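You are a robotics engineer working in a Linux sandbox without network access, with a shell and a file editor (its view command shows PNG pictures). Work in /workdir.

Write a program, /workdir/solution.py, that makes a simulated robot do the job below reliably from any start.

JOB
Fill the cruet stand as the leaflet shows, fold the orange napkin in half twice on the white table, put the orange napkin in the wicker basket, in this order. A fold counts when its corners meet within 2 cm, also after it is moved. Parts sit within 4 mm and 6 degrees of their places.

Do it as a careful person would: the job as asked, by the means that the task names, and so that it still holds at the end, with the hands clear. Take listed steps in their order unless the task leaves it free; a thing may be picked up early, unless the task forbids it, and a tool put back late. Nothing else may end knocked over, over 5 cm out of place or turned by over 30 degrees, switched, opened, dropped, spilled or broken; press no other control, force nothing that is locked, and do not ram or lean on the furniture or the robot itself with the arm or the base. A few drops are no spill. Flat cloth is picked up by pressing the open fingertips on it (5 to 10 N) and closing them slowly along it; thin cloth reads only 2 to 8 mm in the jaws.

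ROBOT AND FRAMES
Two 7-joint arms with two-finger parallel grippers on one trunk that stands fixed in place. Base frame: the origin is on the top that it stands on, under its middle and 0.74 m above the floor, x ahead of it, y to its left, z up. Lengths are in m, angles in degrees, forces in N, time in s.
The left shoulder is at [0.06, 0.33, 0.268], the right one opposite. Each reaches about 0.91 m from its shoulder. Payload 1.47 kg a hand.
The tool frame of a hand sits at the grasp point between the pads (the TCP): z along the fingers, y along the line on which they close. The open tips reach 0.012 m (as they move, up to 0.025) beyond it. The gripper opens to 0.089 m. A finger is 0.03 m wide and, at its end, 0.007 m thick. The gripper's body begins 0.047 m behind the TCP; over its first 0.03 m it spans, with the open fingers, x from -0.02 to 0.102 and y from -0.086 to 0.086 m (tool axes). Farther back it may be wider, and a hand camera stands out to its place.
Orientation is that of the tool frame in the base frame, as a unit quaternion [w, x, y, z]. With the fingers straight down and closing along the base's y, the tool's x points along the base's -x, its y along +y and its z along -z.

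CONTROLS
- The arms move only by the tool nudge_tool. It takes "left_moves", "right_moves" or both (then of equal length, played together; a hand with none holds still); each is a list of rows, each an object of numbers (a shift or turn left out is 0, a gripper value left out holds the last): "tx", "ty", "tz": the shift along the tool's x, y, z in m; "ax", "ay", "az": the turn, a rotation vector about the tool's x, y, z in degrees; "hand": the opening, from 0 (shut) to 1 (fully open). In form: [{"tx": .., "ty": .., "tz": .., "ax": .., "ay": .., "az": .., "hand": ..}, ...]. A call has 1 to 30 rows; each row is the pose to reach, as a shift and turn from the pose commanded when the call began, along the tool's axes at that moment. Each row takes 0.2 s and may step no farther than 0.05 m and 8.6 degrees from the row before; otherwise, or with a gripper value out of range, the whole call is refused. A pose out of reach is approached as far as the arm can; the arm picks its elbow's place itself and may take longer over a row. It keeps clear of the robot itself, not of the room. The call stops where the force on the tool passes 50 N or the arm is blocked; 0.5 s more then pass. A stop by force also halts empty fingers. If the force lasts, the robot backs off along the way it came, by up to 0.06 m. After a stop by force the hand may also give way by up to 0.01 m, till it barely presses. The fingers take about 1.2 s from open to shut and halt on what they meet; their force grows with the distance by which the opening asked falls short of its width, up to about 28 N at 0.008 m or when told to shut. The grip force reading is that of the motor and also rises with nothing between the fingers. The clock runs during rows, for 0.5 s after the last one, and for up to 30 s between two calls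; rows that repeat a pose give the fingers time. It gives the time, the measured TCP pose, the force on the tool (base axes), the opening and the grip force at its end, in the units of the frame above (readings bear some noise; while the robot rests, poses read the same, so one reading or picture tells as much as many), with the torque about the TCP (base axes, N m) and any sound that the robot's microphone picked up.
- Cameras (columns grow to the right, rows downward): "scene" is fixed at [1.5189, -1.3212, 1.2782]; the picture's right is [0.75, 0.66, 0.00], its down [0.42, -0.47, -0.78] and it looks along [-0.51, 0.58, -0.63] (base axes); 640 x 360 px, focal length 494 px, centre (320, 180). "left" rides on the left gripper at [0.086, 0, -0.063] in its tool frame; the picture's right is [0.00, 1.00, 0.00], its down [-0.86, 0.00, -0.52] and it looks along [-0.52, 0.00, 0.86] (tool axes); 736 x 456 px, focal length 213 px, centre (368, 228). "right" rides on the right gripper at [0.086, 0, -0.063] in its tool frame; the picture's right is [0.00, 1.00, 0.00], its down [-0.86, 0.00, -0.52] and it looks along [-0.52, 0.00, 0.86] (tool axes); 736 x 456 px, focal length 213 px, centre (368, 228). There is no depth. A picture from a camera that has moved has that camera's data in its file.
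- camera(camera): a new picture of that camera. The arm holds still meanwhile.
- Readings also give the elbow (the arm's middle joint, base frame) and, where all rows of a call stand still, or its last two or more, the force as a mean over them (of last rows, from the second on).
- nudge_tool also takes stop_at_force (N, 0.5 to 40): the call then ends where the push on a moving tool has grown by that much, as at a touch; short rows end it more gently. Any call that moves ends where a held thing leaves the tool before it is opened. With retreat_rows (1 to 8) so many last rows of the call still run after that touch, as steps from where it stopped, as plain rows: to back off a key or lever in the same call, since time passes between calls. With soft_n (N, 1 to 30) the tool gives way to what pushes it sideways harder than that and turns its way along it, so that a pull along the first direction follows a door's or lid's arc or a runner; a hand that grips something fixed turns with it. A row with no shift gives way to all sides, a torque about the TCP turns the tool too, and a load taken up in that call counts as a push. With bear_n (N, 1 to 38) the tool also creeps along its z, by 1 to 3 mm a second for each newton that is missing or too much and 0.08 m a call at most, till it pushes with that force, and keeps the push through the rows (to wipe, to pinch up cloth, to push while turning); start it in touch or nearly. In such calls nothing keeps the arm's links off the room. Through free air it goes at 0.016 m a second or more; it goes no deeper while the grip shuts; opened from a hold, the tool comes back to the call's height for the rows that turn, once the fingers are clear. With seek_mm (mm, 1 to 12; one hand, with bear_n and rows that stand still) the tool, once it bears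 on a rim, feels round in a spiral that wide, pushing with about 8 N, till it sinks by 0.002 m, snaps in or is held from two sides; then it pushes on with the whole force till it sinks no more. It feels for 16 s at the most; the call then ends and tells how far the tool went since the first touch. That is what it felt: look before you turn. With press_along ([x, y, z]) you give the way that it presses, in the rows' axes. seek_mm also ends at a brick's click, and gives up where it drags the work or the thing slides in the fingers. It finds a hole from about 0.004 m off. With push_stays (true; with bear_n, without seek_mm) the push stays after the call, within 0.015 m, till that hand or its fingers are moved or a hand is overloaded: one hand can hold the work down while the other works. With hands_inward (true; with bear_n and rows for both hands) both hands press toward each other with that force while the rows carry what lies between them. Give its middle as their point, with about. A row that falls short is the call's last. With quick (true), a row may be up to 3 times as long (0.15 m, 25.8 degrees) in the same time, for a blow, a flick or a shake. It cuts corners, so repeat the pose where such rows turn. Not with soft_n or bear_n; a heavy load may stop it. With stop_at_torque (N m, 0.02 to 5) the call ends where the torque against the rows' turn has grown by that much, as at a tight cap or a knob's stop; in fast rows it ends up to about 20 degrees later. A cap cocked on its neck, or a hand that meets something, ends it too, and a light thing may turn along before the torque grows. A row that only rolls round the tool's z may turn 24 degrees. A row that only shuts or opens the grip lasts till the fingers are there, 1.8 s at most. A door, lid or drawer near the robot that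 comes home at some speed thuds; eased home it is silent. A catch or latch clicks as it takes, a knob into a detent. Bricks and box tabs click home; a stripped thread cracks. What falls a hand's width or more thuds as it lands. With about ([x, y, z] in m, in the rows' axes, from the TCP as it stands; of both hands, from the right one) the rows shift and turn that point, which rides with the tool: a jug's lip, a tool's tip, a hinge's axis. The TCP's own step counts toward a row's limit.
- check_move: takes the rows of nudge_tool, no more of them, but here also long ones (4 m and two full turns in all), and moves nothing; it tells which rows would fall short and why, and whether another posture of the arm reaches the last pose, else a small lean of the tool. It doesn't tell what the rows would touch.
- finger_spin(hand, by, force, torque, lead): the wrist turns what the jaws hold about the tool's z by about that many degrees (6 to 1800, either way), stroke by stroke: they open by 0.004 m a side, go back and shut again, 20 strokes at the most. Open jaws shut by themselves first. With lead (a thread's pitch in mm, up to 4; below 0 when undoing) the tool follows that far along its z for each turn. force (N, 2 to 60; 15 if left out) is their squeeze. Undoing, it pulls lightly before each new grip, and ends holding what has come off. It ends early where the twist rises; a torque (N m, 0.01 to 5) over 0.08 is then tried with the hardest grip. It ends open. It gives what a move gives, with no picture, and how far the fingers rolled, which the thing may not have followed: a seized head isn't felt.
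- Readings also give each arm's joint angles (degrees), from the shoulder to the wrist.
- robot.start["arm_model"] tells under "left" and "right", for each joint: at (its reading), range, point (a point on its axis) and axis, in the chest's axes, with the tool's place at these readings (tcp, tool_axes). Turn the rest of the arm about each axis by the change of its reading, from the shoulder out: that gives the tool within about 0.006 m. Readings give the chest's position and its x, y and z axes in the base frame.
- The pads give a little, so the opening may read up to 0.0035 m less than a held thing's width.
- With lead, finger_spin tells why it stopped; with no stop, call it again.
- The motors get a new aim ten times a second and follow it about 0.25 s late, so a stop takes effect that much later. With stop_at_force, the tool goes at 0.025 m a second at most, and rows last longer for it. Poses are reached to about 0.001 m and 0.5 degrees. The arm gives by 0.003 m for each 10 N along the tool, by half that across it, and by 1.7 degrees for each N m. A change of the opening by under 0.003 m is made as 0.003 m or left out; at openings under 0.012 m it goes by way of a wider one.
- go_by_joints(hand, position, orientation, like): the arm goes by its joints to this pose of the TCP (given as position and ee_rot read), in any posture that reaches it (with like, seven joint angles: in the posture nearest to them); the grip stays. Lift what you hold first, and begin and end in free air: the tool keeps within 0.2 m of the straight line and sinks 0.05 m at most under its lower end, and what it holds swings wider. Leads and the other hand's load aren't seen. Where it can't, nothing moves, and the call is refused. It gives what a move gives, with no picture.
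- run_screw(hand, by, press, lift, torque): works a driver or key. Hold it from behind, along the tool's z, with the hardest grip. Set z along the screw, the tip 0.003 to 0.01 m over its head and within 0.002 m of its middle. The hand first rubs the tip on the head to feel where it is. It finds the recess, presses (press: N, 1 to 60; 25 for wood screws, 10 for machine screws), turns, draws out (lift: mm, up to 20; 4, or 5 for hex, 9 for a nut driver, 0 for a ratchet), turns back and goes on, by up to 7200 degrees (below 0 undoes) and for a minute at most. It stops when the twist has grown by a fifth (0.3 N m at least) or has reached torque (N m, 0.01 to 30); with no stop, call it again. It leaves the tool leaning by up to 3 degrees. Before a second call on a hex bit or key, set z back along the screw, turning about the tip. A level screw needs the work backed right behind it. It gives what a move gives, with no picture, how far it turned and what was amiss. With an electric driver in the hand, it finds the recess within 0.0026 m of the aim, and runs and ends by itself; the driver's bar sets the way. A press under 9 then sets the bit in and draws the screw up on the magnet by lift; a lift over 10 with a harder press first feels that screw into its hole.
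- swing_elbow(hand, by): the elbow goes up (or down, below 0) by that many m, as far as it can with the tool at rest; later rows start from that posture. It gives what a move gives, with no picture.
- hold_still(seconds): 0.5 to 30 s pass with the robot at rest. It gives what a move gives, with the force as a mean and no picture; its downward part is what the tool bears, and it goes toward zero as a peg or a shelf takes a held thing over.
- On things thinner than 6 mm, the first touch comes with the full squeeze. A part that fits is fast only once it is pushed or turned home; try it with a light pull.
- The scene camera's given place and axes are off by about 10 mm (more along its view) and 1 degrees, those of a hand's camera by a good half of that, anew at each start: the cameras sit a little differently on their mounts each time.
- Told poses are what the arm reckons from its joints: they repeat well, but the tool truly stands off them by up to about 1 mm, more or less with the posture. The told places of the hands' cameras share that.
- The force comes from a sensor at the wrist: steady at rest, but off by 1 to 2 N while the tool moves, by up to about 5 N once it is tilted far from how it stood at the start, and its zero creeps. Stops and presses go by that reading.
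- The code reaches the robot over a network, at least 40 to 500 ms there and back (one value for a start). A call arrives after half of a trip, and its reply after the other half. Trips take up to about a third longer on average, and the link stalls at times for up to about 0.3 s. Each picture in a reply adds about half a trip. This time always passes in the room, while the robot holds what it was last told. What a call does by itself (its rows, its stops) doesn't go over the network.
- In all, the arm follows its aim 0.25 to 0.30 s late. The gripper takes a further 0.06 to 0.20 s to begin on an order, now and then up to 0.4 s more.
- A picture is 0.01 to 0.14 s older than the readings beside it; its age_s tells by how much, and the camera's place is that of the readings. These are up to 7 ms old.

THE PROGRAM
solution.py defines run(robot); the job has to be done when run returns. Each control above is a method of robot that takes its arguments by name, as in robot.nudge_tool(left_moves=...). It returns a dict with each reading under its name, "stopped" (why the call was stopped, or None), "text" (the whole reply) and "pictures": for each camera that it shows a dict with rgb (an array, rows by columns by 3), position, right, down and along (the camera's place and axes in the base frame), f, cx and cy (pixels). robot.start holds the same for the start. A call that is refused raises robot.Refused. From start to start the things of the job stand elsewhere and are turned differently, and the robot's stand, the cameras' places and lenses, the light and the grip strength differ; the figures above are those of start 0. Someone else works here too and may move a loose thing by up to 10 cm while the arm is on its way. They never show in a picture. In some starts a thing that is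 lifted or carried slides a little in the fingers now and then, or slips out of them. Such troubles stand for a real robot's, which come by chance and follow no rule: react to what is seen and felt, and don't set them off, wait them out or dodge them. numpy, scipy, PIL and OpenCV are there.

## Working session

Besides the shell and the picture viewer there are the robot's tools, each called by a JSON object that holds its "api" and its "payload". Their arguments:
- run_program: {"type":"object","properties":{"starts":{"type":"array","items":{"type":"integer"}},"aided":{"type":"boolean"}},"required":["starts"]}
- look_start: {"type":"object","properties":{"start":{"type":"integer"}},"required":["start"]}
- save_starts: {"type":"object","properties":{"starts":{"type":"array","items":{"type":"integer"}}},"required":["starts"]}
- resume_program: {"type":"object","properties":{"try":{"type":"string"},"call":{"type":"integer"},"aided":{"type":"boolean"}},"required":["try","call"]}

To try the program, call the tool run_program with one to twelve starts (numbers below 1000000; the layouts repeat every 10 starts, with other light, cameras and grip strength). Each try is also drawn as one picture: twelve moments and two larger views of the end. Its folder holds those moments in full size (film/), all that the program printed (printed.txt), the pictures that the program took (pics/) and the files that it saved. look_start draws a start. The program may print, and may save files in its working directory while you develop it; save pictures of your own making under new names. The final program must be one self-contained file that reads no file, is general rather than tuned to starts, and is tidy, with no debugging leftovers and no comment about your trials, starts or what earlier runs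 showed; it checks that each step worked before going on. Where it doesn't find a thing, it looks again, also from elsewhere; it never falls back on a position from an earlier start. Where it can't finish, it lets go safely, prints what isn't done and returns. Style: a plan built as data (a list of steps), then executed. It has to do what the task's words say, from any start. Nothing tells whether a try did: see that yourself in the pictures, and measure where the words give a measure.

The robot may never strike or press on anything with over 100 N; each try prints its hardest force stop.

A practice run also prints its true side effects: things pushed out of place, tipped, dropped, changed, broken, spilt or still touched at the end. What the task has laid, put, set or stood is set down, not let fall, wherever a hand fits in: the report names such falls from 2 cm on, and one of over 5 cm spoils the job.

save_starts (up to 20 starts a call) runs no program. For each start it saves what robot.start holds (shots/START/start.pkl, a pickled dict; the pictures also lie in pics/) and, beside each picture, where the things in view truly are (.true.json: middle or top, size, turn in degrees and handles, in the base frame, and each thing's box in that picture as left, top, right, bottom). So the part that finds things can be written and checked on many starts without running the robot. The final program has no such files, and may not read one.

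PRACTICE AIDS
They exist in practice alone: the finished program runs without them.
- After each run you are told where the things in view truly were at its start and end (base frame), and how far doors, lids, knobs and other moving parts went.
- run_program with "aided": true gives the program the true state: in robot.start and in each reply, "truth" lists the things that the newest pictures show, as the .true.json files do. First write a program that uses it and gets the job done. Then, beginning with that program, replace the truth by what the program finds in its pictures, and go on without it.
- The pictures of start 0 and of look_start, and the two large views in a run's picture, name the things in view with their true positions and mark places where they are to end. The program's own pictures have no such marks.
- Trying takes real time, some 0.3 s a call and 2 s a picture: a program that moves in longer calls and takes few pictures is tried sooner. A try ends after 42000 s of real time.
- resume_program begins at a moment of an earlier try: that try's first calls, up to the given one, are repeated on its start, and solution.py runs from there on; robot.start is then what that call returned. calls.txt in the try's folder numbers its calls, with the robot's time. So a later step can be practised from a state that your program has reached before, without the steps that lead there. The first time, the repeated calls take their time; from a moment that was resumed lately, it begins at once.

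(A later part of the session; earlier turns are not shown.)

```bash
cd /workdir && cat src/h_fingers.py src/i_napkin.py src/j_plan.py
```

```text
# ------------------------------------------------------------------ handling cloth

# A pinch sets one finger on the cloth (depth in from the hem) and the other on the table (outside it).
# The hand is rolled till the load on the two, from -1 (all on the inner) to 1 (all on the outer), lies
# within balance. The outer finger then sweeps the hem up against the inner one, pressing with bear.
Pinch = namedtuple("Pinch", "depth outside thickness dig bear balance follow reads stay", defaults=[1.0])
SINGLE_HEM = Pinch(0.045, 0.007, 0.001, 0.0, 6, (-0.35, 0.35), 1.0, (0.0012, 0.006))
DOUBLE_HEM = Pinch(0.044, 0.008, 0.0013, 0.001, 6, (-0.55, 0.45), 1.0, (0.0036, 0.008))
WHOLE_FOLD = Pinch(0.075, 0.0135, 0.0005, 0.0, 8, (-0.6, -0.2), 0.7, (0.003, 0.03))


class Fingers:
    """Slides, pinches and lays cloth."""

    def __init__(self, arms):
        self.arms = arms

    def slide(self, hand, places):
        """Press on the cloth and lead it through places, each its middle's x, y and the hand's side."""
        def over(place, height):
            return at_tip(np.r_[place[:2], height], attitude(place[2]))

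        arms = self.arms
        arms.glide({hand: reaching(hand, np.r_[places[0][:2], 0.16], places[0][2])}, 0.07)
        arms.move(hand, over(places[0], 0.06), over(places[0], 0.025))
        arms.move(hand, over(places[0], 0.0), step=0.008)
        arms.settle(hand, bear_n=5)
        for here, there in zip(places, places[1:]):
            height = tip_of(arms.pose(hand))[2]
            count = max(1, int(abs(there[2] - here[2]) / 4))
            arms.move(hand, *[over(here + (there - here) * k / count, height) for k in range(1, count + 1)],
                      step=0.02, bear_n=5)
        arms.rise(hand, 0.12)

    def poise(self, pinch, hems, inward, side):
        """Bring the hands over their places at the hems; returns their poses as a function of height."""
        opening = pinch.depth + pinch.outside
        middles = {hand: hem + inward * (pinch.depth - opening / 2) for hand, hem in hems.items()}
        roll = -inward * np.degrees(np.arctan(pinch.thickness / (opening + FINGER_END)))

        def at(height):
            return {hand: reaching(hand, np.r_[middle, height], side, roll, True) for hand, middle in middles.items()}

        if max(np.linalg.norm(self.arms.pose(hand).p[:2] - middles[hand]) for hand in hems) > 0.04 or \
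                max(abs(wrap(side_and_lean(self.arms.pose(hand).R)[0] - side)) for hand in hems) > 20:
            self.arms.glide({hand: reaching(hand, np.r_[middle, TRAVEL_HEIGHT], side)
                             for hand, middle in middles.items()}, opening)
        self.arms.follow([at(0.06)], step=0.03, opening=opening)
        return at

    def pinch(self, pinch, at, inward):
        """Take up the hems; returns whether each hand holds as much cloth as it should."""
        arms, opening, hands = self.arms, pinch.depth + pinch.outside, list(at(0.03))
        arms.follow([at(0.032)], step=0.03)
        if any(abs(arms.opening(hand) - opening) > 0.002 for hand in hands):
            arms.grip(hands, opening)
        arms.follow([at(0.008 + pinch.thickness + finger_reach(opening) - TIP)], step=0.008)
        self._level(pinch, hands, inward)
        arms.call("nudge_tool", **{hand + "_moves": self._sweep(pinch, hand, inward) for hand in hands},
                  bear_n=pinch.bear)
        ease = [{"tz": -rise, "hand": 0.0} for rise in (0.002, 0.004, 0.005, 0.005, 0.006, 0.006)]
        arms.call("nudge_tool", **{hand + "_moves": ease for hand in hands})
        return all(pinch.reads[0] <= arms.opening(hand) <= pinch.reads[1] for hand in hands)

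    def _level(self, pinch, hands, inward):
        arms, opening = self.arms, pinch.depth + pinch.outside
        unloaded = {hand: arms.wrench(hand) for hand in hands}
        rolls = dict.fromkeys(hands, 0.0)
        for attempt in range(10):
            moves = {hand + "_moves": [{"ax": rolls[hand]}] * (4 if attempt else 6) for hand in hands}
            arms.call("nudge_tool", **moves, bear_n=pinch.bear, push_stays=True)
            for hand in hands:
                R = arms.pose(hand).R
                force, torque = arms.wrench(hand) - unloaded[hand]
                torque -= np.cross(R[:, 2] * finger_reach(opening), force)
                sense = np.sign(R[:2, 1] @ inward)
                balance = sense * (torque @ R[:, 0]) / max(force[2], 2) / (opening / 2 + 0.003)
                good = balance <= pinch.balance[1] and (balance >= pinch.balance[0] or attempt >= 5)
                error = np.clip(balance - np.mean(pinch.balance), -1, 1)
                rolls[hand] = 0.0 if good else float(sense * error * 0.035 / (opening + FINGER_END))
            if not any(rolls.values()):
                return

    def _sweep(self, pinch, hand, inward):
        """Rows that shut the hand while its inner fingertip stays put and the outer one stays on the table."""
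        R, start = self.arms.pose(hand).R, self.arms.opening(hand)
        sense = np.sign(R[:2, 1] @ inward)
        drop = max(0.0, np.tan(np.radians(-inward @ side_and_lean(R)[1]))) * (
            pinch.depth + pinch.outside + FINGER_END)

        def fingertip(opening):
            return np.array([0, pinch.stay * sense * opening / 2, pinch.follow * finger_reach(opening)])

        def dig(opening):
            return pinch.dig * np.clip((start - 0.01 - opening) / 0.015, 0, 1)

        def slope(opening):
            return np.degrees(np.arctan((drop + dig(opening)) / (opening + FINGER_END)))

        rows = []
        for opening in np.linspace(start, 0, max(5, int(start / 0.005)) + 1)[1:]:
            roll = -sense * (slope(max(opening, 0.02)) - slope(start))
            x, y, z = fingertip(start) - Rotation.from_euler("x", roll, degrees=True).apply(fingertip(opening))
            rows.append({"tx": x, "ty": y, "tz": z - dig(opening), "ax": roll,
                         "hand": max(opening, 0.014) / FULL_OPENING if opening else 0.0})
        return rows + rows[-1:] * 3

    def spread(self, hands, forward, opening):
        """Open the hands so that the rear finger stays put and the other one pushes the hem forward."""
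        moves = {}
        for hand in hands:
            R, rows = self.arms.pose(hand).R, []
            for width in np.linspace(0.004, opening, 6)[1:]:
                x, y, z = R.T @ np.r_[forward * width / 2, abs(R[2, 1]) * width / 2]
                rows.append({"tx": x, "ty": y, "tz": z, "hand": max(width, 0.014) / FULL_OPENING})
            moves[hand + "_moves"] = rows + rows[-1:] * 2
        self.arms.call("nudge_tool", **moves)

    def stroke(self, hands, way, rise=0.03):
        """Move the hands level by way, then up."""
        poses = {hand: self.arms.pose(hand) for hand in hands}
        self.arms.release([{hand: shifted(pose, np.r_[way, z]) for hand, pose in poses.items()} for z in (0, rise)],
                          step=0.008)

    def lay_over(self, ends, forward, side, height, short, stroke, slack=0.0):
        """Lift the pinched hems and lay them over, so that they come to lie at ends."""
        arms = self.arms
        starts = {hand: tip_of(arms.pose(hand))[:2] for hand in ends}
        inward = {"left": heading(side) * -slack, "right": heading(side) * slack}

        def at(places, ahead, z):
            return {hand: reaching(hand, np.r_[place + forward * ahead + inward[hand], z], side)
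                    for hand, place in places.items()}

        arms.follow([at(starts, 0, 0.04)], step=0.008)
        arms.follow([at(starts, 0.015, 0.08), at(starts, 0.06, 0.14)], step=0.02)
        arms.follow([at(ends, -back, back - 0.033) for back in (0.16, 0.12, 0.085)], step=0.02)
        last = {hand: shifted(pose, np.r_[-forward * (short + 0.02), 0])
                for hand, pose in at(ends, 0.02, height).items()}
        arms.follow([at(ends, -0.06, 0.03), last], step=0.01)
        self.spread(ends, forward, 0.03)
        self.stroke(ends, forward * stroke)
        arms.release([at(ends, -0.08, 0.17)], step=0.03)


# ------------------------------------------------------------------ the napkin

INSET = 0.065                # how far from its corners the napkin is taken for the first fold
BEYOND = (-0.004, 0.002)     # how far past the far hem the left and the right hand aim
STAGGER = 0.012              # how much of the lower layer is left bare at the end that is folded next


def rectangle(half, place):
    """Points round the edge of a rectangle."""
    along, edge = np.linspace(-1, 1, 13), np.ones(13)
    points = np.vstack([np.c_[along, edge], np.c_[along, -edge], np.c_[edge, along], np.c_[-edge, along]])
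    return points * half @ spin(place[2])[:2, :2].T + place[:2]


def room_for(half, place, obstacles):
    """How far a rectangle at place keeps from the points obstacles."""
    return box_distance((obstacles - place[:2]) @ spin(place[2])[:2, :2], half).min()


def arms_gap(left_grip, right_grip):
    """How far the right wrist keeps from the left forearm, with both hands upright over the table."""
    elbow, wrist = elbow_and_wrist("left", np.r_[left_grip, 0.33])
    return np.linalg.norm(np.cross(np.r_[right_grip, 0.33] - SHOULDER["left"] - wrist, unit(elbow - wrist)))


class Napkin:
    """Folds the napkin and puts it away; the left hand does all but the first fold alone."""

    hand = "left"

    def __init__(self, arms, eyes):
        self.arms, self.eyes, self.fingers = arms, eyes, Fingers(arms)
        self.middle, self.facing = None, 0.0

    def see(self, height=0.22):
        """Look down on the napkin; returns it as a Cloth."""
        eyes = self.eyes
        for attempt in range(5):
            if self.middle is None:
                self.middle = eyes.search(self.hand, spot_napkin, "napkin")
            view = eyes.look_down(self.hand, self.middle, min(0.33, height + 0.03 * attempt))
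            rim, true_edge = napkin_rim(view, self.middle, eyes.basket)
            if rim is None:
                self.middle = None
                continue
            cloth = Cloth(rim, self.facing)
            self.middle, self.facing = cloth.middle, cloth.turn
            eyes.table_edge = eyes.table_edge or find_table_edge(view)
            if true_edge.all():
                return cloth
        raise Trouble("the napkin does not show as a whole")

    def see_basket(self):
        eyes = self.eyes
        for _ in range(3):
            if eyes.basket is not None:
                spot = eyes.basket[:2] + [-0.05, 0.08]
                eyes.basket = find_basket(eyes.look_down(self.hand, spot, 0.24))
                if eyes.basket is not None:
                    return eyes.basket
            eyes.basket = eyes.search(self.hand, find_basket, "basket")
        raise Trouble("the basket does not show clearly")

    def obstacles(self):
        eyes = self.eyes
        return np.vstack([rectangle(BASKET_HALF, eyes.basket), rectangle(BOARD_HALF, eyes.stand),
                          SHOULDER["left"][:2] + 0.07 * np.array([heading(a) for a in range(0, 360, 15)]),
                          np.c_[np.linspace(0, 0.9, 60), np.full(60, eyes.table_edge + 0.005)]])

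    def bring(self, cloth, goal, height=0.22):
        """Slide the napkin to goal (its middle's x, y and its turn); returns it as it then lies."""
        obstacles = self.obstacles()
        for _ in range(4):
            start = np.r_[cloth.middle, cloth.turn]
            if np.linalg.norm((goal - start) * [1, 1, 0.003]) < 0.012:
                return cloth
            via = detour(start, goal, lambda place: room_for(cloth.size / 2, place, obstacles), 0.03)
            offset = [0, 0, -10 - (start[2] + goal[2]) / 2]
            self.fingers.slide(self.hand, [start + offset, via + offset, goal + offset])
            self.middle, self.facing = goal[:2], goal[2]
            cloth = self.see(height)
        raise Trouble("the napkin does not slide to where it is needed")

    def take(self, pinch, cloth, hems, inward, side):
        """Pinch up the hems, if the napkin still lies as cloth; returns whether they are held."""
        fingers = self.fingers
        at = fingers.poise(pinch, hems, inward, side)
        rim, true_edge = napkin_rim(self.eyes.look(self.hand), cloth.middle, self.eyes.basket)
        near = [] if rim is None else rim[true_edge & (np.linalg.norm(rim - hems[self.hand], axis=1) < 0.1)]
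        if len(near) < 30 or np.percentile(KDTree(cloth.rim).query(near)[0], 70) > 0.01:
            return False
        if fingers.pinch(pinch, at, inward):
            return True
        fingers.spread(hems, -inward, 0.03)
        fingers.stroke(hems, -inward * 0.025)
        return False

    def _bench(self):
        """The place for the first fold: clear of things, and within easy reach of both hands."""
        eyes, left, right = self.eyes, SHOULDER["left"][:2], SHOULDER["right"][:2]
        half = np.full(2, NAPKIN_HALF)
        basket, stand = rectangle(BASKET_HALF, eyes.basket), rectangle(BOARD_HALF, eyes.stand)
        best = None
        for place in map(np.array, itertools.product(
                np.arange(0.35, 0.5, 0.005), np.arange(eyes.table_edge - 0.4, eyes.table_edge - 0.2, 0.005),
                range(-35, 1, 5))):
            h = NAPKIN_HALF
            left_grip, right_grip, right_end, *outermost = place[:2] + np.array([
                (0.019 - h, h - INSET), (0.019 - h, INSET - h), (h + 0.02, INSET - h),
                (0.019 - h, h - INSET + 0.11), (h, h - INSET + 0.11), (-h, h + 0.01)]) @ spin(place[2])[:2, :2].T
            room = room_for(half, place, basket)
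            beyond = np.linalg.norm(np.vstack([basket, stand]) - right_end, axis=1).min()
            slack = [room - 0.024, room_for(half, place, stand) - 0.03, room_for(half, place, left[None]) - 0.11,
                     eyes.table_edge - 0.025 - max(y for _, y in outermost), np.linalg.norm(right_grip - left) - 0.16,
                     beyond - 0.033, arms_gap(left_grip, right_grip) - 0.128]
            stretch = np.linalg.norm(right_end - right)
            cost = (100 * np.maximum(np.negative(slack), 0).sum() + 2 * max(0, 0.035 - room)
                    + 6 * max(0, 0.044 - beyond)
                    + 10 * max(0, 0.255 - np.linalg.norm(left_grip - left))
                    + 2 * max(0, right_grip[1] - left[1])
                    + max(stretch, 0.62) + 5 * max(0, stretch - 0.76)
                    + 1.5 * max(np.linalg.norm(right_grip - right), 0.69)
                    + 0.02 * np.linalg.norm(place[:2] - self.middle) + 0.0003 * abs(place[2]))
            if best is None or cost < best[0]:
                best = cost, place
        return best[1]

    def fold_once(self):
        """Lay the near hem over onto the far one, with both hands."""
        arms, eyes = self.arms, self.eyes
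        eyes.park("right")
        self.see_basket()
        for _ in range(4):
            cloth = self.see(0.28)
            if eyes.table_edge is None:
                eyes.table_edge = eyes.search(self.hand, find_table_edge, "table's edge")
            cloth = self.bring(cloth, self._bench(), 0.26)
            near_right, near_left, far_right, far_left = (cloth.corner(a, b) for a in (-1, 1) for b in (-1, 1))
            side = bearing(near_left - near_right + far_left - far_right)
            forward, across = heading(side - 90), heading(side)
            hems = {"left": near_left - INSET * across, "right": near_right + INSET * across}
            far = {"left": far_left + (far_right - far_left) * INSET / (2 * NAPKIN_HALF) + BEYOND[0] * forward,
                   "right": far_right + (far_left - far_right) * INSET / (2 * NAPKIN_HALF) + BEYOND[1] * forward}
            if arms.pose("right").p[1] < -0.25:
                arms.glide({"right": reaching("right", [0.5, -0.2, 0.31], 90)})
            if self.take(SINGLE_HEM, cloth, hems, forward, side):
                break
            self._clear_right_hand()
        else:
            raise Trouble("the napkin's hem could not be picked up")
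        grips = {hand: tip_of(arms.pose(hand))[:2] for hand in HANDS}
        ends = {hand: grips[hand] + forward * ((far[hand] - grips[hand]) @ forward) - STAGGER * across
                for hand in HANDS}
        self.fingers.lay_over(ends, forward, side, 0.006, 0.036, 0.036, slack=0.004)
        self._clear_right_hand()
        self.middle = self.middle + forward * NAPKIN_HALF / 2
        self._check_size(self.see(), (NAPKIN_HALF, 2 * NAPKIN_HALF))

    def _clear_right_hand(self):
        self.arms.rise("right", 0.24)
        self.eyes.park("right")

    def _check_size(self, cloth, size):
        self.cloth = cloth
        if np.abs(cloth.size - size - 0.008).max() > 0.025:
            raise Trouble("the folded napkin measures %.0f by %.0f cm" % tuple(100 * cloth.size))

    def fold_again(self):
        """Lay the left end over onto the right one."""
        cloth, hand = self.cloth, self.hand
        for _ in range(4):
            cloth = self.bring(cloth, np.array([0.44, self.eyes.table_edge - 0.325, 0.0]))
            ahead = cloth.axes[:, 0]
            start, end = cloth.corner(1, 1) - 0.004 * ahead, cloth.corner(1, -1) - cloth.axes @ [0.006, -0.002]
            forward = unit(end - start)
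            side = bearing(forward) + 90
            hem = start + 0.085 * unit(cloth.corner(-1, 1) - start)
            if self.take(DOUBLE_HEM, cloth, {hand: hem}, forward, side):
                break
            cloth = self.see()
        else:
            raise Trouble("the napkin's end could not be picked up")
        end = end + heading(side) * ((hem - start) @ heading(side) + 0.003)
        self.fingers.lay_over({hand: end}, forward, side, 0.008, 0.038, 0.025)
        self.middle = self.middle + forward * NAPKIN_HALF / 2
        self._check_size(self.see(0.17), (NAPKIN_HALF, NAPKIN_HALF))

    def put_in_basket(self):
        """Turn the last crease toward the basket, take the napkin by it and draw it in over the rim."""
        arms, hand, cloth = self.arms, self.hand, self.cloth
        for _ in range(4):
            basket = self.see_basket()
            forward = heading(basket[2] - 90)
            cloth = self.bring(self.see(0.17), np.r_[basket[:2] - 0.265 * forward, basket[2] + 180], 0.17)
            side = basket[2]
            offset = -0.045 * heading(side)
            along = (cloth.rim - cloth.middle - offset) @ spin(side)[:2, :2]
            hem = cloth.middle + offset - forward * along[np.abs(along[:, 0]) < 0.03, 1].min()
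            if self.take(WHOLE_FOLD, cloth, {hand: hem}, -forward, side):
                break
        else:
            raise Trouble("the folded napkin could not be picked up")
        grip = tip_of(arms.pose(hand))[:2]
        end = basket[:2] + forward * (0.097 - WHOLE_FOLD.depth) + offset

        def at(place, ahead, height):
            return reaching(hand, np.r_[place + forward * ahead, height], side)

        arms.move(hand, at(grip, 0, 0.04), step=0.008)
        arms.move(hand, at(grip, 0.01, 0.075), at(grip, 0.09, 0.075), at(end, -0.06, 0.075), step=0.012)
        arms.move(hand, at(end, -0.02, 0.045), at(end, 0, 0.018), step=0.01)
        self.fingers.spread([hand], forward, 0.036)
        rim, _ = napkin_rim(self.eyes.look_down(hand, basket[:2], 0.2), basket[:2])
        if rim is None or box_distance((rim - basket[:2]) @ spin(basket[2])[:2, :2], BASKET_HALF).max() > 0.005:
            raise Trouble("the napkin does not lie inside the basket")


# ------------------------------------------------------------------ the plan

Step = namedtuple("Step", "what action arguments", defaults=[()])


def make_plan(arms):
    eyes = Eyes(arms)
    cruets, napkin = Cruets(arms, eyes), Napkin(arms, eyes)
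    return [Step("find the cruet stand", eyes.calibrate),
            Step("find the cruets", cruets.survey),
            *[Step(f"put the {cruet.name} in its ring", cruets.put_in_stand, (cruet,)) for cruet in LEAFLET],
            Step("fold the napkin in half", napkin.fold_once),
            Step("fold the napkin in half again", napkin.fold_again),
            Step("put the napkin in the basket", napkin.put_in_basket)]


def let_go(arms):
    """Set down whatever the hands still hold, and lift them clear."""
    for hand in HANDS:
        try:
            if arms.state[hand + "_finger_force"] > 8:
                now = arms.pose(hand)
                arms.move(hand, shifted(now, -UP * max(0.0, tip_of(now)[2] - 0.01)), step=0.01, stop_at_force=3)
                arms.grip([hand], arms.opening(hand) + 0.02)
            arms.rise(hand, TRAVEL_HEIGHT)
        except Trouble as trouble:
            print(f"The {hand} hand could not be taken clear: {trouble}")


def run(robot):
    arms = Arms(robot)
    plan = make_plan(arms)
    for number, step in enumerate(plan):
        try:
            step.action(*step.arguments)
        except Trouble as trouble:
            print(f"Could not {step.what}: {trouble}")
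            print("Not done: " + "; ".join(later.what for later in plan[number:]))
            break
    else:
        print("The stand is filled, and the napkin lies folded in the basket.")
    let_go(arms)
```

```bash
cd /workdir && cat src/b_view.py src/c_find.py src/d_cruetfind.py
```

```text
# ------------------------------------------------------------------ pictures

def finger_reach(opening):
    """How far the fingertips reach beyond the TCP at this opening."""
    return TIP - 0.055 * (1 - np.sqrt(1 - (max(0.0, opening - 0.018) / 0.11) ** 2))


class View:
    """A picture with its camera, balanced so that the white table reads 1 in each colour."""

    def __init__(self, picture, mount, hand=None, opening=0.0):
        self.told = np.array(picture["position"]), np.stack([picture[k] for k in ("right", "down", "along")], 1)
        self.mount = mount
        self.focal, self.middle = picture["f"], np.array([picture["cx"], picture["cy"]]) - 0.5
        rgb = picture["rgb"].astype(np.float32)
        self.clear = np.ones(rgb.shape[:2], np.float32)
        if hand is not None:
            self._hide_gripper(hand, opening)
        samples = self.read(rgb, self.project(plane_grid(WORK_AREA, 0.01)))[self.sees(plane_grid(WORK_AREA, 0.01))]
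        samples = samples if len(samples) > 200 else rgb[::8, ::8].reshape(-1, 3)
        order = np.argsort(samples.min(1))
        self.tone = cv2.GaussianBlur(rgb / np.median(samples[order[-len(order) // 3:]], 0), (0, 0), 0.6)
        self.light, self.redness, self.yellowness = tints(self.tone)
        self.warmth = self.redness + self.yellowness
        self._slopes = {}

    def _hide_gripper(self, hand, opening):
        gap, end = opening / 2, finger_reach(opening)
        levels = [(end + 0.002, gap - 0.001, gap + 0.009, 0.014), (end - 0.035, gap - 0.001, gap + 0.02, 0.018),
                  (-0.04, gap / 2, 0.045 + 0.38 * opening, 0.021), (-0.075, 0.0, 0.06 + 0.38 * opening, 0.021)]
        for side, pair in itertools.product((-1, 1), zip(levels, levels[1:])):
            corners = [(x, side * y, z) for z, *span, half in pair for y in span for x in (-half, half)]
            self._hide(hand.p + np.array(corners) @ hand.R.T)
        self.clear[int(self.middle[1] + 0.63 * self.focal):] = 0

    def hide_cruet(self, kind, foot):
        levels = [(max(0.0, RING_TOP - foot[2]), kind.radius), *kind.outline[1:], (kind.height, kind.outline[-1][1])]
        for pair in zip(levels, levels[1:]):
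            self._hide(foot + [(*(radius + 0.003) * heading(a), z) for z, radius in pair for a in range(0, 360, 30)])

    def _hide(self, corners):
        self.clear[self.covered_by(corners)] = 0

    def covered_by(self, corners):
        """Which pixels the convex body with these corners covers."""
        hull = cv2.convexHull(np.round(np.clip(self.project(corners), -9999, 9999)).astype(np.int32))
        return cv2.fillConvexPoly(np.zeros(self.clear.shape, np.uint8), hull, 1) > 0

    def camera(self, mount=None):
        """The camera's true place and axes; mount is its shift and turn from the told ones."""
        mount = self.mount if mount is None else mount
        position, axes = self.told
        return position + axes @ mount[:3], axes @ Rotation.from_rotvec(mount[3:]).as_matrix()

    def project(self, points, mount=None):
        position, axes = self.camera(mount)
        local = (points - position) @ axes
        return local[..., :2] / np.maximum(local[..., 2:], 1e-3) * self.focal + self.middle

    @staticmethod
    def read(image, pixels):
        flat = pixels.reshape(-1, 2).astype(np.float32)
        padded = np.vstack([flat, np.zeros((-len(flat) % 1024, 2), np.float32)]).reshape(-1, 1024, 2)
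        values = cv2.remap(image, np.clip(padded, -9, 9999), None, cv2.INTER_LINEAR)
        return values.reshape(-1, *image.shape[2:])[:len(flat)].reshape(*pixels.shape[:-1], *image.shape[2:])

    def sees(self, points):
        return self.read(self.clear, self.project(points)) > 0.99

    def at(self, image, points):
        return self.read(image.astype(np.float32), self.project(points))

    def contrast(self, pixels, normals, blur):
        """How strong an edge runs through the pixels across the normals, from 0 to 1."""
        if blur not in self._slopes:
            smooth = cv2.GaussianBlur(np.log(self.tone + 0.08), (0, 0), blur)
            self._slopes[blur] = [np.gradient(smooth, axis=axis) * (blur + 0.6) for axis in (1, 0)]
        across, down = (self.read(slope, pixels) for slope in self._slopes[blur])
        step = np.linalg.norm(across * normals[..., :1] + down * normals[..., 1:], axis=-1)
        drift = np.linalg.norm(across * normals[..., 1:] - down * normals[..., :1], axis=-1)
        return np.maximum(step - 0.7 * drift, 0) / (step + 0.2)


def plane_grid(area, step, z=0.0):
    """Points of a level grid over area (x from, x to, y from, y to): rows along y, columns along x."""
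    x, y = np.meshgrid(np.arange(area[0], area[1], step), np.arange(area[2], area[3], step))
    return np.stack([x, y, np.full_like(x, z)], -1)


def around(centre, reach):
    return centre[0] - reach, centre[0] + reach, centre[1] - reach, centre[1] + reach


def placed(points, place):
    """Points of a thing's own frame in the base frame; place is its x, y and turn."""
    return points @ spin(place[2]).T + [place[0], place[1], 0.0]


def tints(colour):
    """Lightness, and how much redder than green and greener than blue a colour is."""
    total = colour.sum(-1) + 0.03
    return total / 3, (colour[..., 0] - colour[..., 1]) / total, (colour[..., 1] - colour[..., 2]) / total


def image_normals(view, points, ahead):
    pixels = view.project(points)
    along = unit(view.project(ahead) - pixels)
    return pixels, np.stack([-along[..., 1], along[..., 0]], -1)


# ------------------------------------------------------------------ finding the stand, the basket and the table

def box_distance(points, half):
    """How far points lie outside (above 0) or inside (below 0) an upright rectangle about the origin."""
    beyond = np.abs(points[..., :2]) - half
    return np.linalg.norm(np.maximum(beyond, 0), axis=-1) + np.minimum(beyond.max(-1), 0)


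def balanced(inside, outside):
    return (inside / inside.sum() - outside / outside.sum()).astype(np.float32)


def box_pattern(half):
    def pattern(points):
        distance = box_distance(points, half)
        return balanced(distance < 0, (distance > 0.005) & (distance < 0.03))
    return pattern


def ring_pattern(points):
    off = np.min([np.abs(np.hypot(points[..., 0] - x, points[..., 1] - y) - r) for x, y, r in RINGS], 0)
    return balanced(off < 0.003, (off > 0.004) & (off < 0.01))


def best_place(view, layers, turns, step=0.003):
    """The place where patterns fit best, and how well; layers are (image, height, pattern)."""
    plans = []
    for image, height, _ in layers:
        grid = plane_grid(WORK_AREA, step, height)
        plans.append(view.at(image, grid) * view.sees(grid))
    near = plane_grid(around((0, 0), 55.5 * step), step) + [step / 2, step / 2, 0]
    best = -np.inf, None
    for turn in turns:
        score = sum(cv2.filter2D(plan, -1, pattern(near @ spin(turn)), borderType=cv2.BORDER_CONSTANT)
                    for plan, (_, _, pattern) in zip(plans, layers))
        spot = np.unravel_index(score.argmax(), score.shape)
        if score[spot] > best[0]:
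            best = score[spot], np.array([*grid[spot][:2], turn])
    return best[1], best[0]


def box_outline(half, top, eye, corner):
    """Points on the outline of a low box as seen from eye, and points just ahead of them."""
    points, ahead = [], []
    for out in map(heading, (0, 90, 180, 270)):
        along = np.array([-out[1], out[0]])
        width, length = abs(out @ half), abs(along @ half) - corner
        side = out * width + np.outer(np.linspace(-length, length, 20), along)
        points.append(np.c_[side, np.full(20, 0.0 if eye[:2] @ out > width else top)])
        ahead.append(points[-1] + [*along * 1e-3, 0])
    return np.vstack(points), np.vstack(ahead)


def stand_lines(view, eye):
    turns = np.linspace(0, 2 * np.pi, 28, endpoint=False)
    rings = [np.array([(x + r * np.cos(t), y + r * np.sin(t), RING_TOP) for x, y, r in RINGS for t in turns + lead])
             for lead in (0, 0.01)]
    return [(*rings, view.light, 0.003), (*box_outline(BOARD_HALF, BOARD_TOP, eye, 0.008), -view.light, 0.0)]


def basket_lines(view, eye):
    return [(*box_outline(BASKET_HALF, BASKET_RIM, eye, 0.03), view.warmth - 0.3 * view.light, 0.0)]


def trace(view, points, ahead, image, ridge, reach):
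    """Find lines near where the points show: bright ridges that wide, or else steps down to the outside.

    Returns the points whose line was found, its pixels and its normals.
    """
    pixels, normals = image_normals(view, points, ahead)
    offsets = np.arange(-reach, reach + 0.01, 0.25)
    spots = pixels[:, None] + offsets[:, None] * normals[:, None]
    width = max(1.2, ridge * view.focal / np.linalg.norm(points.mean(0) - view.camera()[0])) if ridge else 0.8
    inner, middle, outer = (view.read(image, spots + k * width * normals[:, None]) for k in (-1, 0, 1))
    strength = middle - 0.75 * np.maximum(inner, outer) - 0.25 * np.minimum(inner, outer) if ridge else inner - outer
    best = strength.argmax(1)
    found = (strength.max(1) > 0.05) & (best > 0) & (best < len(offsets) - 1) & view.sees(points)
    return found, spots[np.arange(len(best)), best], normals


def fit_lines(views, lines_of, place, reaches=(6, 4, 2.5, 1.5), calibrate=False, held=False):
    """Refine a thing's place from its lines; returns it and the share that was found of the lines in view.

    With calibrate, the views' common camera mount is refined too; with held, the place hardly is.
    """
    mount = views[0].mount
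    for reach in reaches:
        traced, shares = [], []
        for view in views:
            eye = (view.camera()[0] - [*place[:2], 0]) @ spin(place[2])
            for points, ahead, image, ridge in lines_of(view, eye):
                found, pixels, normals = trace(view, placed(points, place), placed(ahead, place), image, ridge, reach)
                traced.append((view, points[found], pixels[found], normals[found]))
                shares.append(found[view.sees(placed(points, place))])

        def misses(change):
            errors = [((view.project(placed(points, place + change[:3]), view.mount + change[3:])
                        - pixels) * normals).sum(1) for view, points, pixels, normals in traced]
            steady = change[:3] / [1e-3, 1e-3, 0.5] * (30 if held else 0.02)
            plausible = (mount + change[3:]) / MOUNT_SPREAD * 0.5 if calibrate else change[3:] * 1e6
            return np.concatenate([*errors, steady, plausible])

        change = least_squares(misses, np.zeros(9), loss=outlier_loss(9), f_scale=0.4,
                               x_scale=[1e-3, 1e-3, 0.5] + [1e-3] * 6, max_nfev=12).x
        place = place + change[:3]
        if calibrate:
            mount += change[3:]
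    shares = np.concatenate(shares)
    return place, shares.sum() / max(len(shares), 15)


def outlier_loss(plain):
    """A loss that forgives outliers, except among the last plain errors."""
    def loss(squares):
        root = np.sqrt(1 + squares)
        values = np.array([2 * (root - 1), 1 / root, -0.5 / root ** 3])
        values[:, -plain:] = squares[-plain:], np.ones(plain), np.zeros(plain)
        return values
    return loss


def ring_of(cruet, stand, front=0.0):
    """Where the cruet's foot belongs in the stand, or that far in front of there."""
    x, y, _ = RINGS[cruet.ring]
    return placed(np.array([x + front, y, BOARD_TOP]), stand)


def spot_stand(view):
    """Roughly where the stand is, or None."""
    brown = (view.light < 0.55) & (view.warmth > 0.06)
    layers = [(brown, BOARD_TOP, box_pattern(BOARD_HALF)), (3 * view.light, RING_TOP, ring_pattern)]
    place, score = best_place(view, layers, range(-180, 180, 5))
    return place if score > 0.6 else None


def fit_stand(view, place, seated):
    """The stand's exact place, if it stands within a few millimetres of place; else None."""
    for cruet in seated:
        view.hide_cruet(cruet.kind, ring_of(cruet, place))
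    place, share = fit_lines([view], stand_lines, place, (3, 2, 1.5))
    return place if share > 0.4 else None


def fit_mount(views, known=None):
    """Set the views' common camera mount so that they agree on the stand's place; returns that, or None."""
    places = [spot_stand(view) for view in views]
    if any(place is None for place in places):
        return None
    rings = np.array([(x, y, RING_TOP) for x, y, _ in RINGS])
    pixels = [view.project(placed(rings, place)) for view, place in zip(views, places)]

    def misses(guess):
        errors = [view.project(placed(rings, guess[:3]), guess[3:]) - seen for view, seen in zip(views, pixels)]
        return np.r_[np.ravel(errors), 4 * guess[3:] / MOUNT_SPREAD]

    guess = least_squares(misses, np.r_[places[0], np.zeros(6)], x_scale=[1e-3, 1e-3, 0.5] + [1e-3] * 6).x
    views[0].mount[:] = guess[3:]
    place, share = fit_lines(views, stand_lines, guess[:3], (6, 4, 2.5, 1.5, 1.5), calibrate=True)
    if known is not None and np.linalg.norm(place[:2] - known[:2]) < 0.006:
        place, share = fit_lines(views, stand_lines, known, (5, 2.5, 1.5), calibrate=True, held=True)
    return place if share > 0.75 else None


def find_basket(view):
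    tan = (view.light > 0.15) & (view.warmth > 0.12) & (view.yellowness > 0.8 * view.redness)
    place, score = best_place(view, [(tan, BASKET_RIM / 2, box_pattern(BASKET_HALF))], range(-45, 45, 5))
    place, share = fit_lines([view], basket_lines, place)
    return place if score > 0.55 and share > 0.4 else None


# ------------------------------------------------------------------ finding cruets

SURE = 0.12                  # the score from which a cruet counts as seen


def cruet_marks(kind, feet, eye):
    """For upright cruets at feet, seen from eye: points on their edges, points just ahead, and painted points."""
    toward = (eye - feet)[:, None]
    distance, front = np.hypot(toward[..., 0], toward[..., 1]), np.arctan2(toward[..., 1], toward[..., 0])
    heights, radii = np.array(kind.outline).T

    def surface(z, radius, angle):
        return feet[:, None] + np.stack(np.broadcast_arrays(
            radius * np.cos(front + angle), radius * np.sin(front + angle), z), -1)

    def flank(z, side):
        radius = np.interp(z, heights, radii)
        slope = (np.interp(z + 1e-4, heights, radii) - radius) / 1e-4
        reach = np.clip((radius - slope * (z - toward[..., 2])) / distance, -0.9, 0.9)
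        return surface(z, radius, side * np.arccos(reach))

    z = np.linspace(heights[0], heights[-1] - 0.001, 12)
    edges = [[flank(z + lead / 100, side) for side in (-1, 1)]
             + [surface(top, radius, np.radians(np.linspace(-span, span, 12)) + lead)
                for top, radius, span in kind.hoops] for lead in (0, 0.02)]
    z, angle = np.repeat(np.linspace(*kind.paint, 4), 3), np.tile([-0.7, 0, 0.7], 4)
    return np.hstack(edges[0]), np.hstack(edges[1]), surface(z, np.interp(z, heights, radii), angle)


def cruet_score(view, cruet, feet, step):
    """How much the picture looks as if the cruet stood at each of the feet: by edges, by colour; and how much shows."""
    eye = view.camera()[0]
    points, ahead, paint = cruet_marks(cruet.kind, feet, eye)
    size = step * view.focal / np.linalg.norm(points.mean((0, 1)) - eye)
    seen = view.sees(points).reshape(len(feet), -1, 6)
    edges = view.contrast(*image_normals(view, points, ahead), float(np.clip(np.round(size * 0.7) / 2, 0.5, 3)))
    stretches = (edges.reshape(seen.shape) * seen).sum(2) / (seen.sum(2) + 0.1)
    all_round = ((np.sqrt(stretches) * seen.sum(2)).sum(1) / (seen.sum((1, 2)) + 2)) ** 2

    def likeness(spots, off):
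        shows = view.sees(spots)
        return (np.exp(-off(*tints(view.at(view.tone, spots))) / 2) * shows).sum(1) / (shows.sum(1) + 2)

    colour = likeness(paint, lambda light, *hue: (np.log(light / cruet.tint[0] + 0.01) / 0.7) ** 2 + np.hypot(
        hue[0] - cruet.tint[1], hue[1] - cruet.tint[2]) ** 2 / (0.05 + 0.25 * np.hypot(*cruet.tint[1:])) ** 2)
    if cruet.kind.cap:
        height, radius = cruet.kind.cap
        cap = feet[:, None] + [(*radius * heading(a), height) for a in range(0, 360, 30)]
        all_round *= 0.6 + 0.6 * likeness(cap, lambda light, *hue: (np.hypot(*hue) / 0.06) ** 2)
    return all_round, colour, seen.mean((1, 2))


def find_cruet(views, cruet, centre, reach, floor):
    """The foot of the cruet standing at height floor within reach of centre, and how sure that is."""
    step = min(0.004, reach / 3)
    while True:
        feet = plane_grid(around(centre, reach + 1e-6), step, floor).reshape(-1, 3)
        edges, colour, shown = np.array([cruet_score(view, cruet, feet, step) for view in views]).transpose(1, 0, 2)
        score = (edges * (0.25 + colour) * shown).sum(0) / (shown.sum(0) + 0.1)
        best = score.argmax()
        centre = feet[best]
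        if step < 0.0004:
            return centre, score[best]
        step, reach = step / 2.5, step * 1.6
```

```bash
cd /workdir && cat src/e_clothfind.py src/f_eyes.py src/g_cruets.py
```

```text
# ------------------------------------------------------------------ finding the napkin

def orange(view):
    return (view.light > 0.3) & (view.redness > 0.11) & (view.redness > 1.25 * view.yellowness)


def spot_napkin(view):
    """Roughly where the napkin's middle is, or None."""
    step = 0.004
    grid = plane_grid(WORK_AREA, step)
    mask = ((view.at(orange(view), grid) > 0.4) & view.sees(grid)).astype(np.uint8)
    mask = cv2.morphologyEx(mask, cv2.MORPH_CLOSE, np.ones((7, 7), np.uint8))
    mask = cv2.morphologyEx(mask, cv2.MORPH_OPEN, np.ones((19, 19), np.uint8))
    count, labels, stats, _ = cv2.connectedComponentsWithStats(mask)
    if count < 2:
        return None
    return grid[labels == 1 + stats[1:, cv2.CC_STAT_AREA].argmax()][:, :2].mean(0)


def napkin_rim(view, near, basket=None):
    """The outline of the napkin that covers near, and which of its points are true edges, not the end of the view.

    The napkin lies on the table beside the basket or, if none is given, in it.
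    """
    step = 0.001
    grid = plane_grid(around(near, 0.34), step, 0.008 if basket is None else 0.002)
    seen = view.sees(grid)
    if basket is None:
        cloth, gap = orange(view), 19
    else:
        cloth, gap = view.warmth > np.clip(0.5 * ndimage.maximum_filter(view.warmth, 3), 0.055, 0.16), 7
        box = placed(np.array(list(itertools.product(*np.outer(BASKET_HALF, [-1, 1]), (0, BASKET_RIM)))), basket)
        cloth &= orange(view) | ~view.covered_by(box)
    mask = ((view.at(cloth & (view.light > 0.25), grid) > 0.5) & seen).astype(np.uint8)
    mask = cv2.morphologyEx(mask, cv2.MORPH_CLOSE, np.ones((gap, gap), np.uint8))
    mask = ndimage.binary_fill_holes(mask).astype(np.uint8)
    count, labels = cv2.connectedComponents(cv2.morphologyEx(mask, cv2.MORPH_OPEN, np.ones((3, 3), np.uint8)))
    votes = np.bincount(labels[view.at(orange(view), grid) > 0.5], minlength=count + 1)[1:]
    if votes.max() * step ** 2 < 0.004:
        return None, None
    contours = cv2.findContours((labels == 1 + votes.argmax()).astype(np.uint8), cv2.RETR_EXTERNAL,
                                cv2.CHAIN_APPROX_NONE)[0]
    columns, rows = max(contours, key=len)[:, 0].T
    return grid[rows, columns, :2], ndimage.binary_erosion(seen, iterations=5)[rows, columns]


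class Cloth:
    """The napkin's outline, with its sides named as seen along the bearing nearest to facing."""

    def __init__(self, rim, facing):
        self.rim = rim
        turn = cv2.minAreaRect((rim * 1000).astype(np.float32))[2]
        self.turn = facing + (turn - facing + 45) % 90 - 45
        self.axes = spin(self.turn)[:2, :2]
        local = rim @ self.axes
        self.middle = self.axes @ (local.max(0) + local.min(0)) / 2
        self.size = np.ptp(local, axis=0)

    def corner(self, ahead, left):
        """The corner that lies ahead (1) or behind (-1), and left (1) or right (-1)."""
        outward = self.axes * [ahead, left]
        local = self.rim @ outward
        tip = local[local.sum(1).argmax()]
        near = local[np.abs(local - tip).max(1) < 0.012]
        return outward @ (near.max(0) + 0.0003)


def find_table_edge(view):
    """The y at which the white table ends on the left, or None."""
    grid = plane_grid((0.3, 0.8, 0.1, 0.95), 0.003)
    on_table = view.at((view.light > 0.5) & (view.redness > -0.04) | (view.warmth > 0.1) & (view.light > 0.25), grid)
    seen = view.sees(grid)
    share = (on_table * seen).sum(1) / np.maximum(seen.sum(1), 1)
    shows = seen.sum(1) > 20
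    beyond = np.flatnonzero(shows & (share < 0.3) & (np.cumsum(shows & (share > 0.7)) > 20))
    return grid[beyond[0], 0, 1] if len(beyond) else None


# ------------------------------------------------------------------ looking

LOOKOUTS = {"left": ((0.55, 0.25), (0.55, 0.5), (0.6, 0.1), (0.42, 0.3)),
            "right": ((0.62, -0.4), (0.6, -0.2), (0.62, -0.55))}


class Eyes:
    """The cameras, and what they have shown of the things that stay on the table."""

    def __init__(self, arms):
        self.arms = arms
        self.mounts = {camera: np.zeros(6) for camera in ("scene", *HANDS)}
        self.stand = self.basket = self.table_edge = None

    def look(self, camera):
        picture = self.arms.call("camera", camera=camera)["pictures"][camera]
        if camera == "scene":
            return View(picture, self.mounts[camera])
        return View(picture, self.mounts[camera], self.arms.pose(camera), self.arms.opening(camera))

    def look_from(self, hand, tip, side, lean=20):
        """Look with the fingertips at tip and the camera toward side; the lean turns the view straight down."""
        self.arms.rise(hand, min(tip[2], TRAVEL_HEIGHT))
        self.arms.glide({hand: reaching(hand, tip, side, -lean * heading(side))}, FULL_OPENING)
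        return self.look(hand)

    def look_down(self, hand, spot, height):
        side = float(np.clip(bearing(np.asarray(spot) - SHOULDER[hand][:2]), -30, 30))
        return self.look_from(hand, [*(spot - 0.04 * heading(side)), height], side)

    def search(self, hand, finder, name):
        """Look from one place after another until finder finds its thing."""
        views = itertools.chain(map(self.look, (hand, "scene")),
                                (self.look_down(hand, np.array(spot), 0.31) for spot in LOOKOUTS[hand]))
        for view in views:
            found = finder(view)
            if found is not None:
                return found
        raise Trouble(f"the {name} is nowhere to be seen")

    def calibrate(self):
        """Find the stand, and from views of its rings the true mounts of the hands' cameras."""
        arms = self.arms
        arms.follow([{hand: Pose(np.r_[arms.pose(hand).p[:2], 0.36], arms.pose(hand).R) for hand in HANDS}])
        right = arms.pose("right")
        arms.move("right", Pose(np.r_[0.5, right.p[1:]], right.R))
        self.stand = self.search("left", spot_stand, "cruet stand")
        self.park("left")
        self._calibrate("right", [((0, 0), 90, 20), ((0.03, 0), 0, 20), ((0, -0.03), -90, 20)], known=False)
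        self._calibrate("left", [((-0.02, 0.12), 90, 0), ((-0.04, 0.15), 0, 0), ((0, 0.15), -90, 20)], known=True)

    def _calibrate(self, hand, stations, known):
        for attempt in range(3):
            self.mounts[hand][:] = 0
            views = [self.look_from(hand, [*(self.stand[:2] + offset), 0.21 + 0.015 * attempt], side, lean)
                     for offset, side, lean in stations]
            place = fit_mount(views, self.stand if known else None)
            if place is not None:
                self.stand = place
                return self.park(hand)
            self.stand, known = self.search(hand, spot_stand, "cruet stand"), False
        raise Trouble(f"the {hand} camera does not show the stand's rings clearly")

    def park(self, hand):
        y = max(self.stand[1] + 0.42, 0.3) if hand == "left" else min(self.stand[1] - 0.25, -0.3)
        self.arms.rise(hand, TRAVEL_HEIGHT)
        self.arms.glide({hand: reaching(hand, [0.5, y, 0.28], 0)})

    def stand_stays(self, view, seated):
        """Whether the stand shows where it stood; a slight shift is taken note of."""
        place = fit_stand(view, self.stand, seated)
        shift = np.inf if place is None else np.linalg.norm(place[:2] - self.stand[:2])
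        if 0.0025 < shift < 0.005:
            self.stand = place
        return shift < 0.005

    def find_stand_again(self, hand, seated):
        """Find the stand by its rings or, once the bottles hide those, by the outer two bottles."""
        def finder(view):
            if len(seated) < 3:
                return spot_stand(view)
            (first, sure), (last, surer) = (find_cruet([view], cruet, self.stand, 0.2, BOARD_TOP)
                                            for cruet in (LEAFLET[0], LEAFLET[2]))
            turn = wrap(bearing(last - first) - 90)
            middle = (first + last)[:2] / 2 - RINGS[1][0] * heading(turn)
            return np.r_[middle, turn] if min(sure, surer) > SURE else None

        for height in (0.2, 0.22, 0.19, 0.25):
            before = self.stand
            view = self.look_from(hand, [before[0] + 0.04, before[1], height], 0, 10)
            rough = finder(view)
            self.stand = self.search(hand, finder, "cruet stand") if rough is None else rough
            place = fit_stand(view, self.stand, seated)
            if place is not None and np.linalg.norm(place[:2] - before[:2]) < 0.02:
                self.stand = place
                return
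        raise Trouble("the stand does not show clearly")


def detour(start, goal, clearance, enough):
    """A place to go by, so that the way from start to goal keeps clear of things; places may hold a turn."""
    share = np.linspace(0, 1, 11)[:, None]
    enough = min(enough, clearance(start), clearance(goal))

    def cost(via):
        room = min(map(clearance, np.vstack([start + (via - start) * share, via + (goal - via) * share])))
        length = np.linalg.norm((via - start)[:2]) + np.linalg.norm((goal - via)[:2])
        return length - 20 * min(room, enough) + 1e-4 * np.linalg.norm(via - (start + goal) / 2)

    choices = [middle + np.arange(-0.15, 0.16, 0.03) for middle in (start + goal)[:2] / 2]
    choices += [np.linspace(first, last, 3) for first, last in zip(start[2:], goal[2:])]
    return min(map(np.array, itertools.product(*choices)), key=cost)


# ------------------------------------------------------------------ filling the stand

CARRY_HEIGHT = 0.05          # a carried cruet's foot clears the rings and the basket, and little more
OVER_LEAFLET = 27.0          # the rise of the upper arm at which it passes over the leaflet
MOST_LEAN = 10.5             # a hand that leans more would touch the bottles in the stand


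class Hold(namedtuple("Hold", "foot grasp")):
    """A cruet in the hand: where its foot was, and the hand's pose, as it was grasped."""

    def pose(self, place, height, side=None):
        """The hand's pose that has the foot over place, turned so that the camera is toward side."""
        turn = spin(0 if side is None else side - side_and_lean(self.grasp.R)[0])
        return Pose(np.r_[place[:2], height] + turn @ (self.grasp.p - self.foot), turn @ self.grasp.R)

    def foot_at(self, pose):
        return pose.p + pose.R @ self.grasp.R.T @ (self.foot - self.grasp.p)


class Cruets:
    """Takes the cruets from the tray to their rings, with the right hand."""

    hand = "right"

    def __init__(self, arms, eyes):
        self.arms, self.eyes = arms, eyes
        self.feet = {}
        self.seated = []

    def survey(self):
        """Find every cruet that is not in the stand yet."""
        missing = [cruet for cruet in LEAFLET if cruet not in self.seated]
        beside = self.eyes.stand[:2] + [0.19, -0.26]
        for spot, reach in ((beside, 0.22), (beside + [0, 0.18], 0.28), (beside - [0, 0.12], 0.28)):
            views = [self.eyes.look_from(self.hand, [spot[0], spot[1] - 0.07, 0.2], -90),
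                     self.eyes.look_from(self.hand, [spot[0] + 0.03, spot[1], 0.2], 0)]
            for cruet in list(missing):
                foot, score = find_cruet(views, cruet, spot, reach, TRAY_FLOOR)
                if score > SURE:
                    self.feet[cruet] = foot
                    missing.remove(cruet)
            if not missing:
                return
        if any(cruet not in self.feet for cruet in missing):
            raise Trouble("not found standing: " + ", ".join(cruet.name for cruet in missing))

    def put_in_stand(self, cruet):
        arms, hand = self.arms, self.hand
        for _ in range(10):
            try:
                hold = self._pick(cruet)
                if hold is None:
                    continue
                if cruet.kind is not BOTTLE and np.linalg.norm(side_and_lean(hold.grasp.R)[1]) > MOST_LEAN:
                    self._set_down(cruet, hold, self._nearer_place(cruet))
                elif not (self._bring_to_stand(cruet, hold) and self._seat(cruet, hold)):
                    self._set_down(cruet, hold, hold.foot)
                    self.eyes.find_stand_again(hand, self.seated)
                elif self._leave(cruet):
                    return
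            except Slipped:
                arms.grip([hand], cruet.kind.grasp_width + 0.025)
                self.feet[cruet] = np.r_[(arms.pose(hand).p + PAD * arms.pose(hand).R[:, 2])[:2], TRAY_FLOOR]
                arms.rise(hand, cruet.kind.height + 0.03)
        raise Trouble(f"the {cruet.name} did not get into its ring")

    def _grasp(self, kind, foot):
        side = bearing(foot - SHOULDER[self.hand])
        for lean in range(0, 40, 2):
            R = attitude(side, -lean * heading(side))
            pose = Pose(foot + UP * kind.grasp - PAD * R[:, 2], R)
            if all(within_reach(self.hand, shifted(pose, UP * up), OVER_LEAFLET) for up in (0, 0.06)):
                return pose
        raise Trouble("a cruet stands out of reach")

    def _pick(self, cruet):
        """Grasp and lift the cruet; returns the Hold, or None where it has to be approached anew."""
        arms, hand, kind = self.arms, self.hand, cruet.kind
        expected = self.feet[cruet]
        grasp = self._grasp(kind, expected)
        arms.rise(hand, TRAVEL_HEIGHT)
        high = reaching(hand, np.r_[expected[:2], TRAVEL_HEIGHT], *side_and_lean(grasp.R))
        arms.glide({hand: high}, kind.grasp_width + 0.026)
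        arms.move(hand, shifted(grasp, UP * 0.062))
        above = self.eyes.look(hand)
        foot, score = find_cruet([above], cruet, expected, 0.13, expected[2])
        if score < SURE:
            del self.feet[cruet]
            self.survey()
            return None
        self.feet[cruet] = foot
        if np.linalg.norm(foot - expected) > 0.012:
            return None
        grasp = self._grasp(kind, foot)
        if arms.move(hand, shifted(grasp, UP * 0.05), grasp, step=0.01, stop_at_force=5):
            return None
        close = self.eyes.look(hand)
        if find_cruet([close], cruet, foot, 0.005, foot[2])[1] < SURE:
            return None
        foot = max((find_cruet([above, close], cruet, foot, 0.006, floor) for floor in {0.0, foot[2]}),
                   key=lambda found: found[1] + 2 * found[0][2])[0]
        arms.move(hand, self._grasp(kind, foot))
        arms.grip([hand], 0.0)
        grasp = arms.pose(hand)
        if abs(arms.opening(hand) - kind.grasp_width) > 0.006:
            raise Slipped("the fingers missed")
        hold = Hold(foot + grasp.R[:, 1] * ((grasp.p - foot) @ grasp.R[:, 1]), grasp)
        arms.move(hand, hold.pose(hold.foot, CARRY_HEIGHT), step=0.01)
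        self._check_hold(kind)
        return hold

    def _check_hold(self, kind):
        if self.arms.opening(self.hand) < kind.grasp_width - 0.008:
            raise Slipped("the fingers are empty")

    def _clearance(self, cruet):
        """A function that tells how far the cruet, carried at a place, keeps from the other tall things."""
        stand = self.eyes.stand
        others = [(*(ring_of(other, stand) if other in self.seated else foot)[:2], other.kind.radius)
                  for other, foot in self.feet.items() if other != cruet]
        others = np.array(others + [(*post[:2], 0.005) for post in placed(HANDLE, stand)])
        return lambda place: (np.linalg.norm(others[:, :2] - place, axis=1) - others[:, 2]).min() - cruet.kind.radius

    def _nearer_place(self, cruet):
        """Among the places that other cruets have left, one that has room and is easier to reach."""
        clearance = self._clearance(cruet)
        return min((self.feet[other] for other in self.seated), key=lambda foot: max(
            np.linalg.norm(foot - SHOULDER[self.hand]), 0.7) - 2 * min(clearance(foot[:2]), 0.03))

    def _carry(self, cruet, hold, goal, side=None):
        via = detour(hold.foot_at(self.arms.pose(self.hand))[:2], goal[:2], self._clearance(cruet), 0.03)
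        self.arms.move(self.hand, *[hold.pose(place, CARRY_HEIGHT, side) for place in (via, goal)], step=0.025)
        self._check_hold(cruet.kind)

    def _bring_to_stand(self, cruet, hold):
        """Carry the cruet to the front of its ring; returns whether the stand is seen in its place."""
        entry = ring_of(cruet, self.eyes.stand, 0.06)
        self._carry(cruet, hold, entry, self.eyes.stand[2])
        view = self.eyes.look(self.hand)
        view.hide_cruet(cruet.kind, np.r_[entry[:2], CARRY_HEIGHT])
        return self.eyes.stand_stays(view, self.seated)

    def _seat(self, cruet, hold):
        """Lower the cruet into its ring; on the rim, feel which side bears and shift away. Returns whether it is in."""
        arms, hand, stand = self.arms, self.hand, self.eyes.stand
        aim, height = ring_of(cruet, stand)[:2], CARRY_HEIGHT
        for _ in range(6):
            arms.move(hand, hold.pose(aim, height, stand[2]), step=0.02)
            unloaded = arms.settle(hand)
            self._check_hold(cruet.kind)
            arms.move(hand, hold.pose(aim, BOARD_TOP - 0.005, stand[2]), step=0.01, stop_at_force=3)
            height = hold.foot_at(arms.pose(hand))[2]
            if height < RING_TOP - 0.004:
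                return True
            force, torque = arms.settle(hand, bear_n=4, push_stays=True) - unloaded
            torque -= np.cross(np.r_[aim, RING_TOP] - arms.pose(hand).p, force)
            arms.move(hand, shifted(arms.pose(hand), UP * 0.007))
            aim, height = aim - 0.0015 * unit(np.array([-torque[1], torque[0]])), height + 0.007
        arms.move(hand, *[hold.pose(ring_of(cruet, stand, front), CARRY_HEIGHT, stand[2]) for front in (0, 0.06)],
                  step=0.02)
        return False

    def _set_down(self, cruet, hold, place):
        side = side_and_lean(hold.grasp.R)[0]
        self._carry(cruet, hold, place, side)
        self.arms.move(self.hand, hold.pose(place, -0.005, side), step=0.01, stop_at_force=3)
        self._release(cruet)
        self.feet[cruet] = place

    def _release(self, cruet):
        self._check_hold(cruet.kind)
        self.arms.grip([self.hand], cruet.kind.grasp_width + 0.014)
        self.arms.rise(self.hand, cruet.kind.height + BOARD_TOP + 0.02)

    def _leave(self, cruet):
        """Let go and rise; returns whether the cruet is seen standing in its ring."""
        eyes = self.eyes
        self._release(cruet)
        view = eyes.look(self.hand)
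        foot, score = find_cruet([view], cruet, ring_of(cruet, eyes.stand), 0.003, BOARD_TOP)
        if not eyes.stand_stays(view, self.seated + [cruet]):
            eyes.find_stand_again(self.hand, self.seated)
        if score > 0.6 * SURE and np.linalg.norm(foot - ring_of(cruet, eyes.stand)) < 0.01:
            self.seated.append(cruet)
            return True
        self.feet[cruet] = foot
        return False
```

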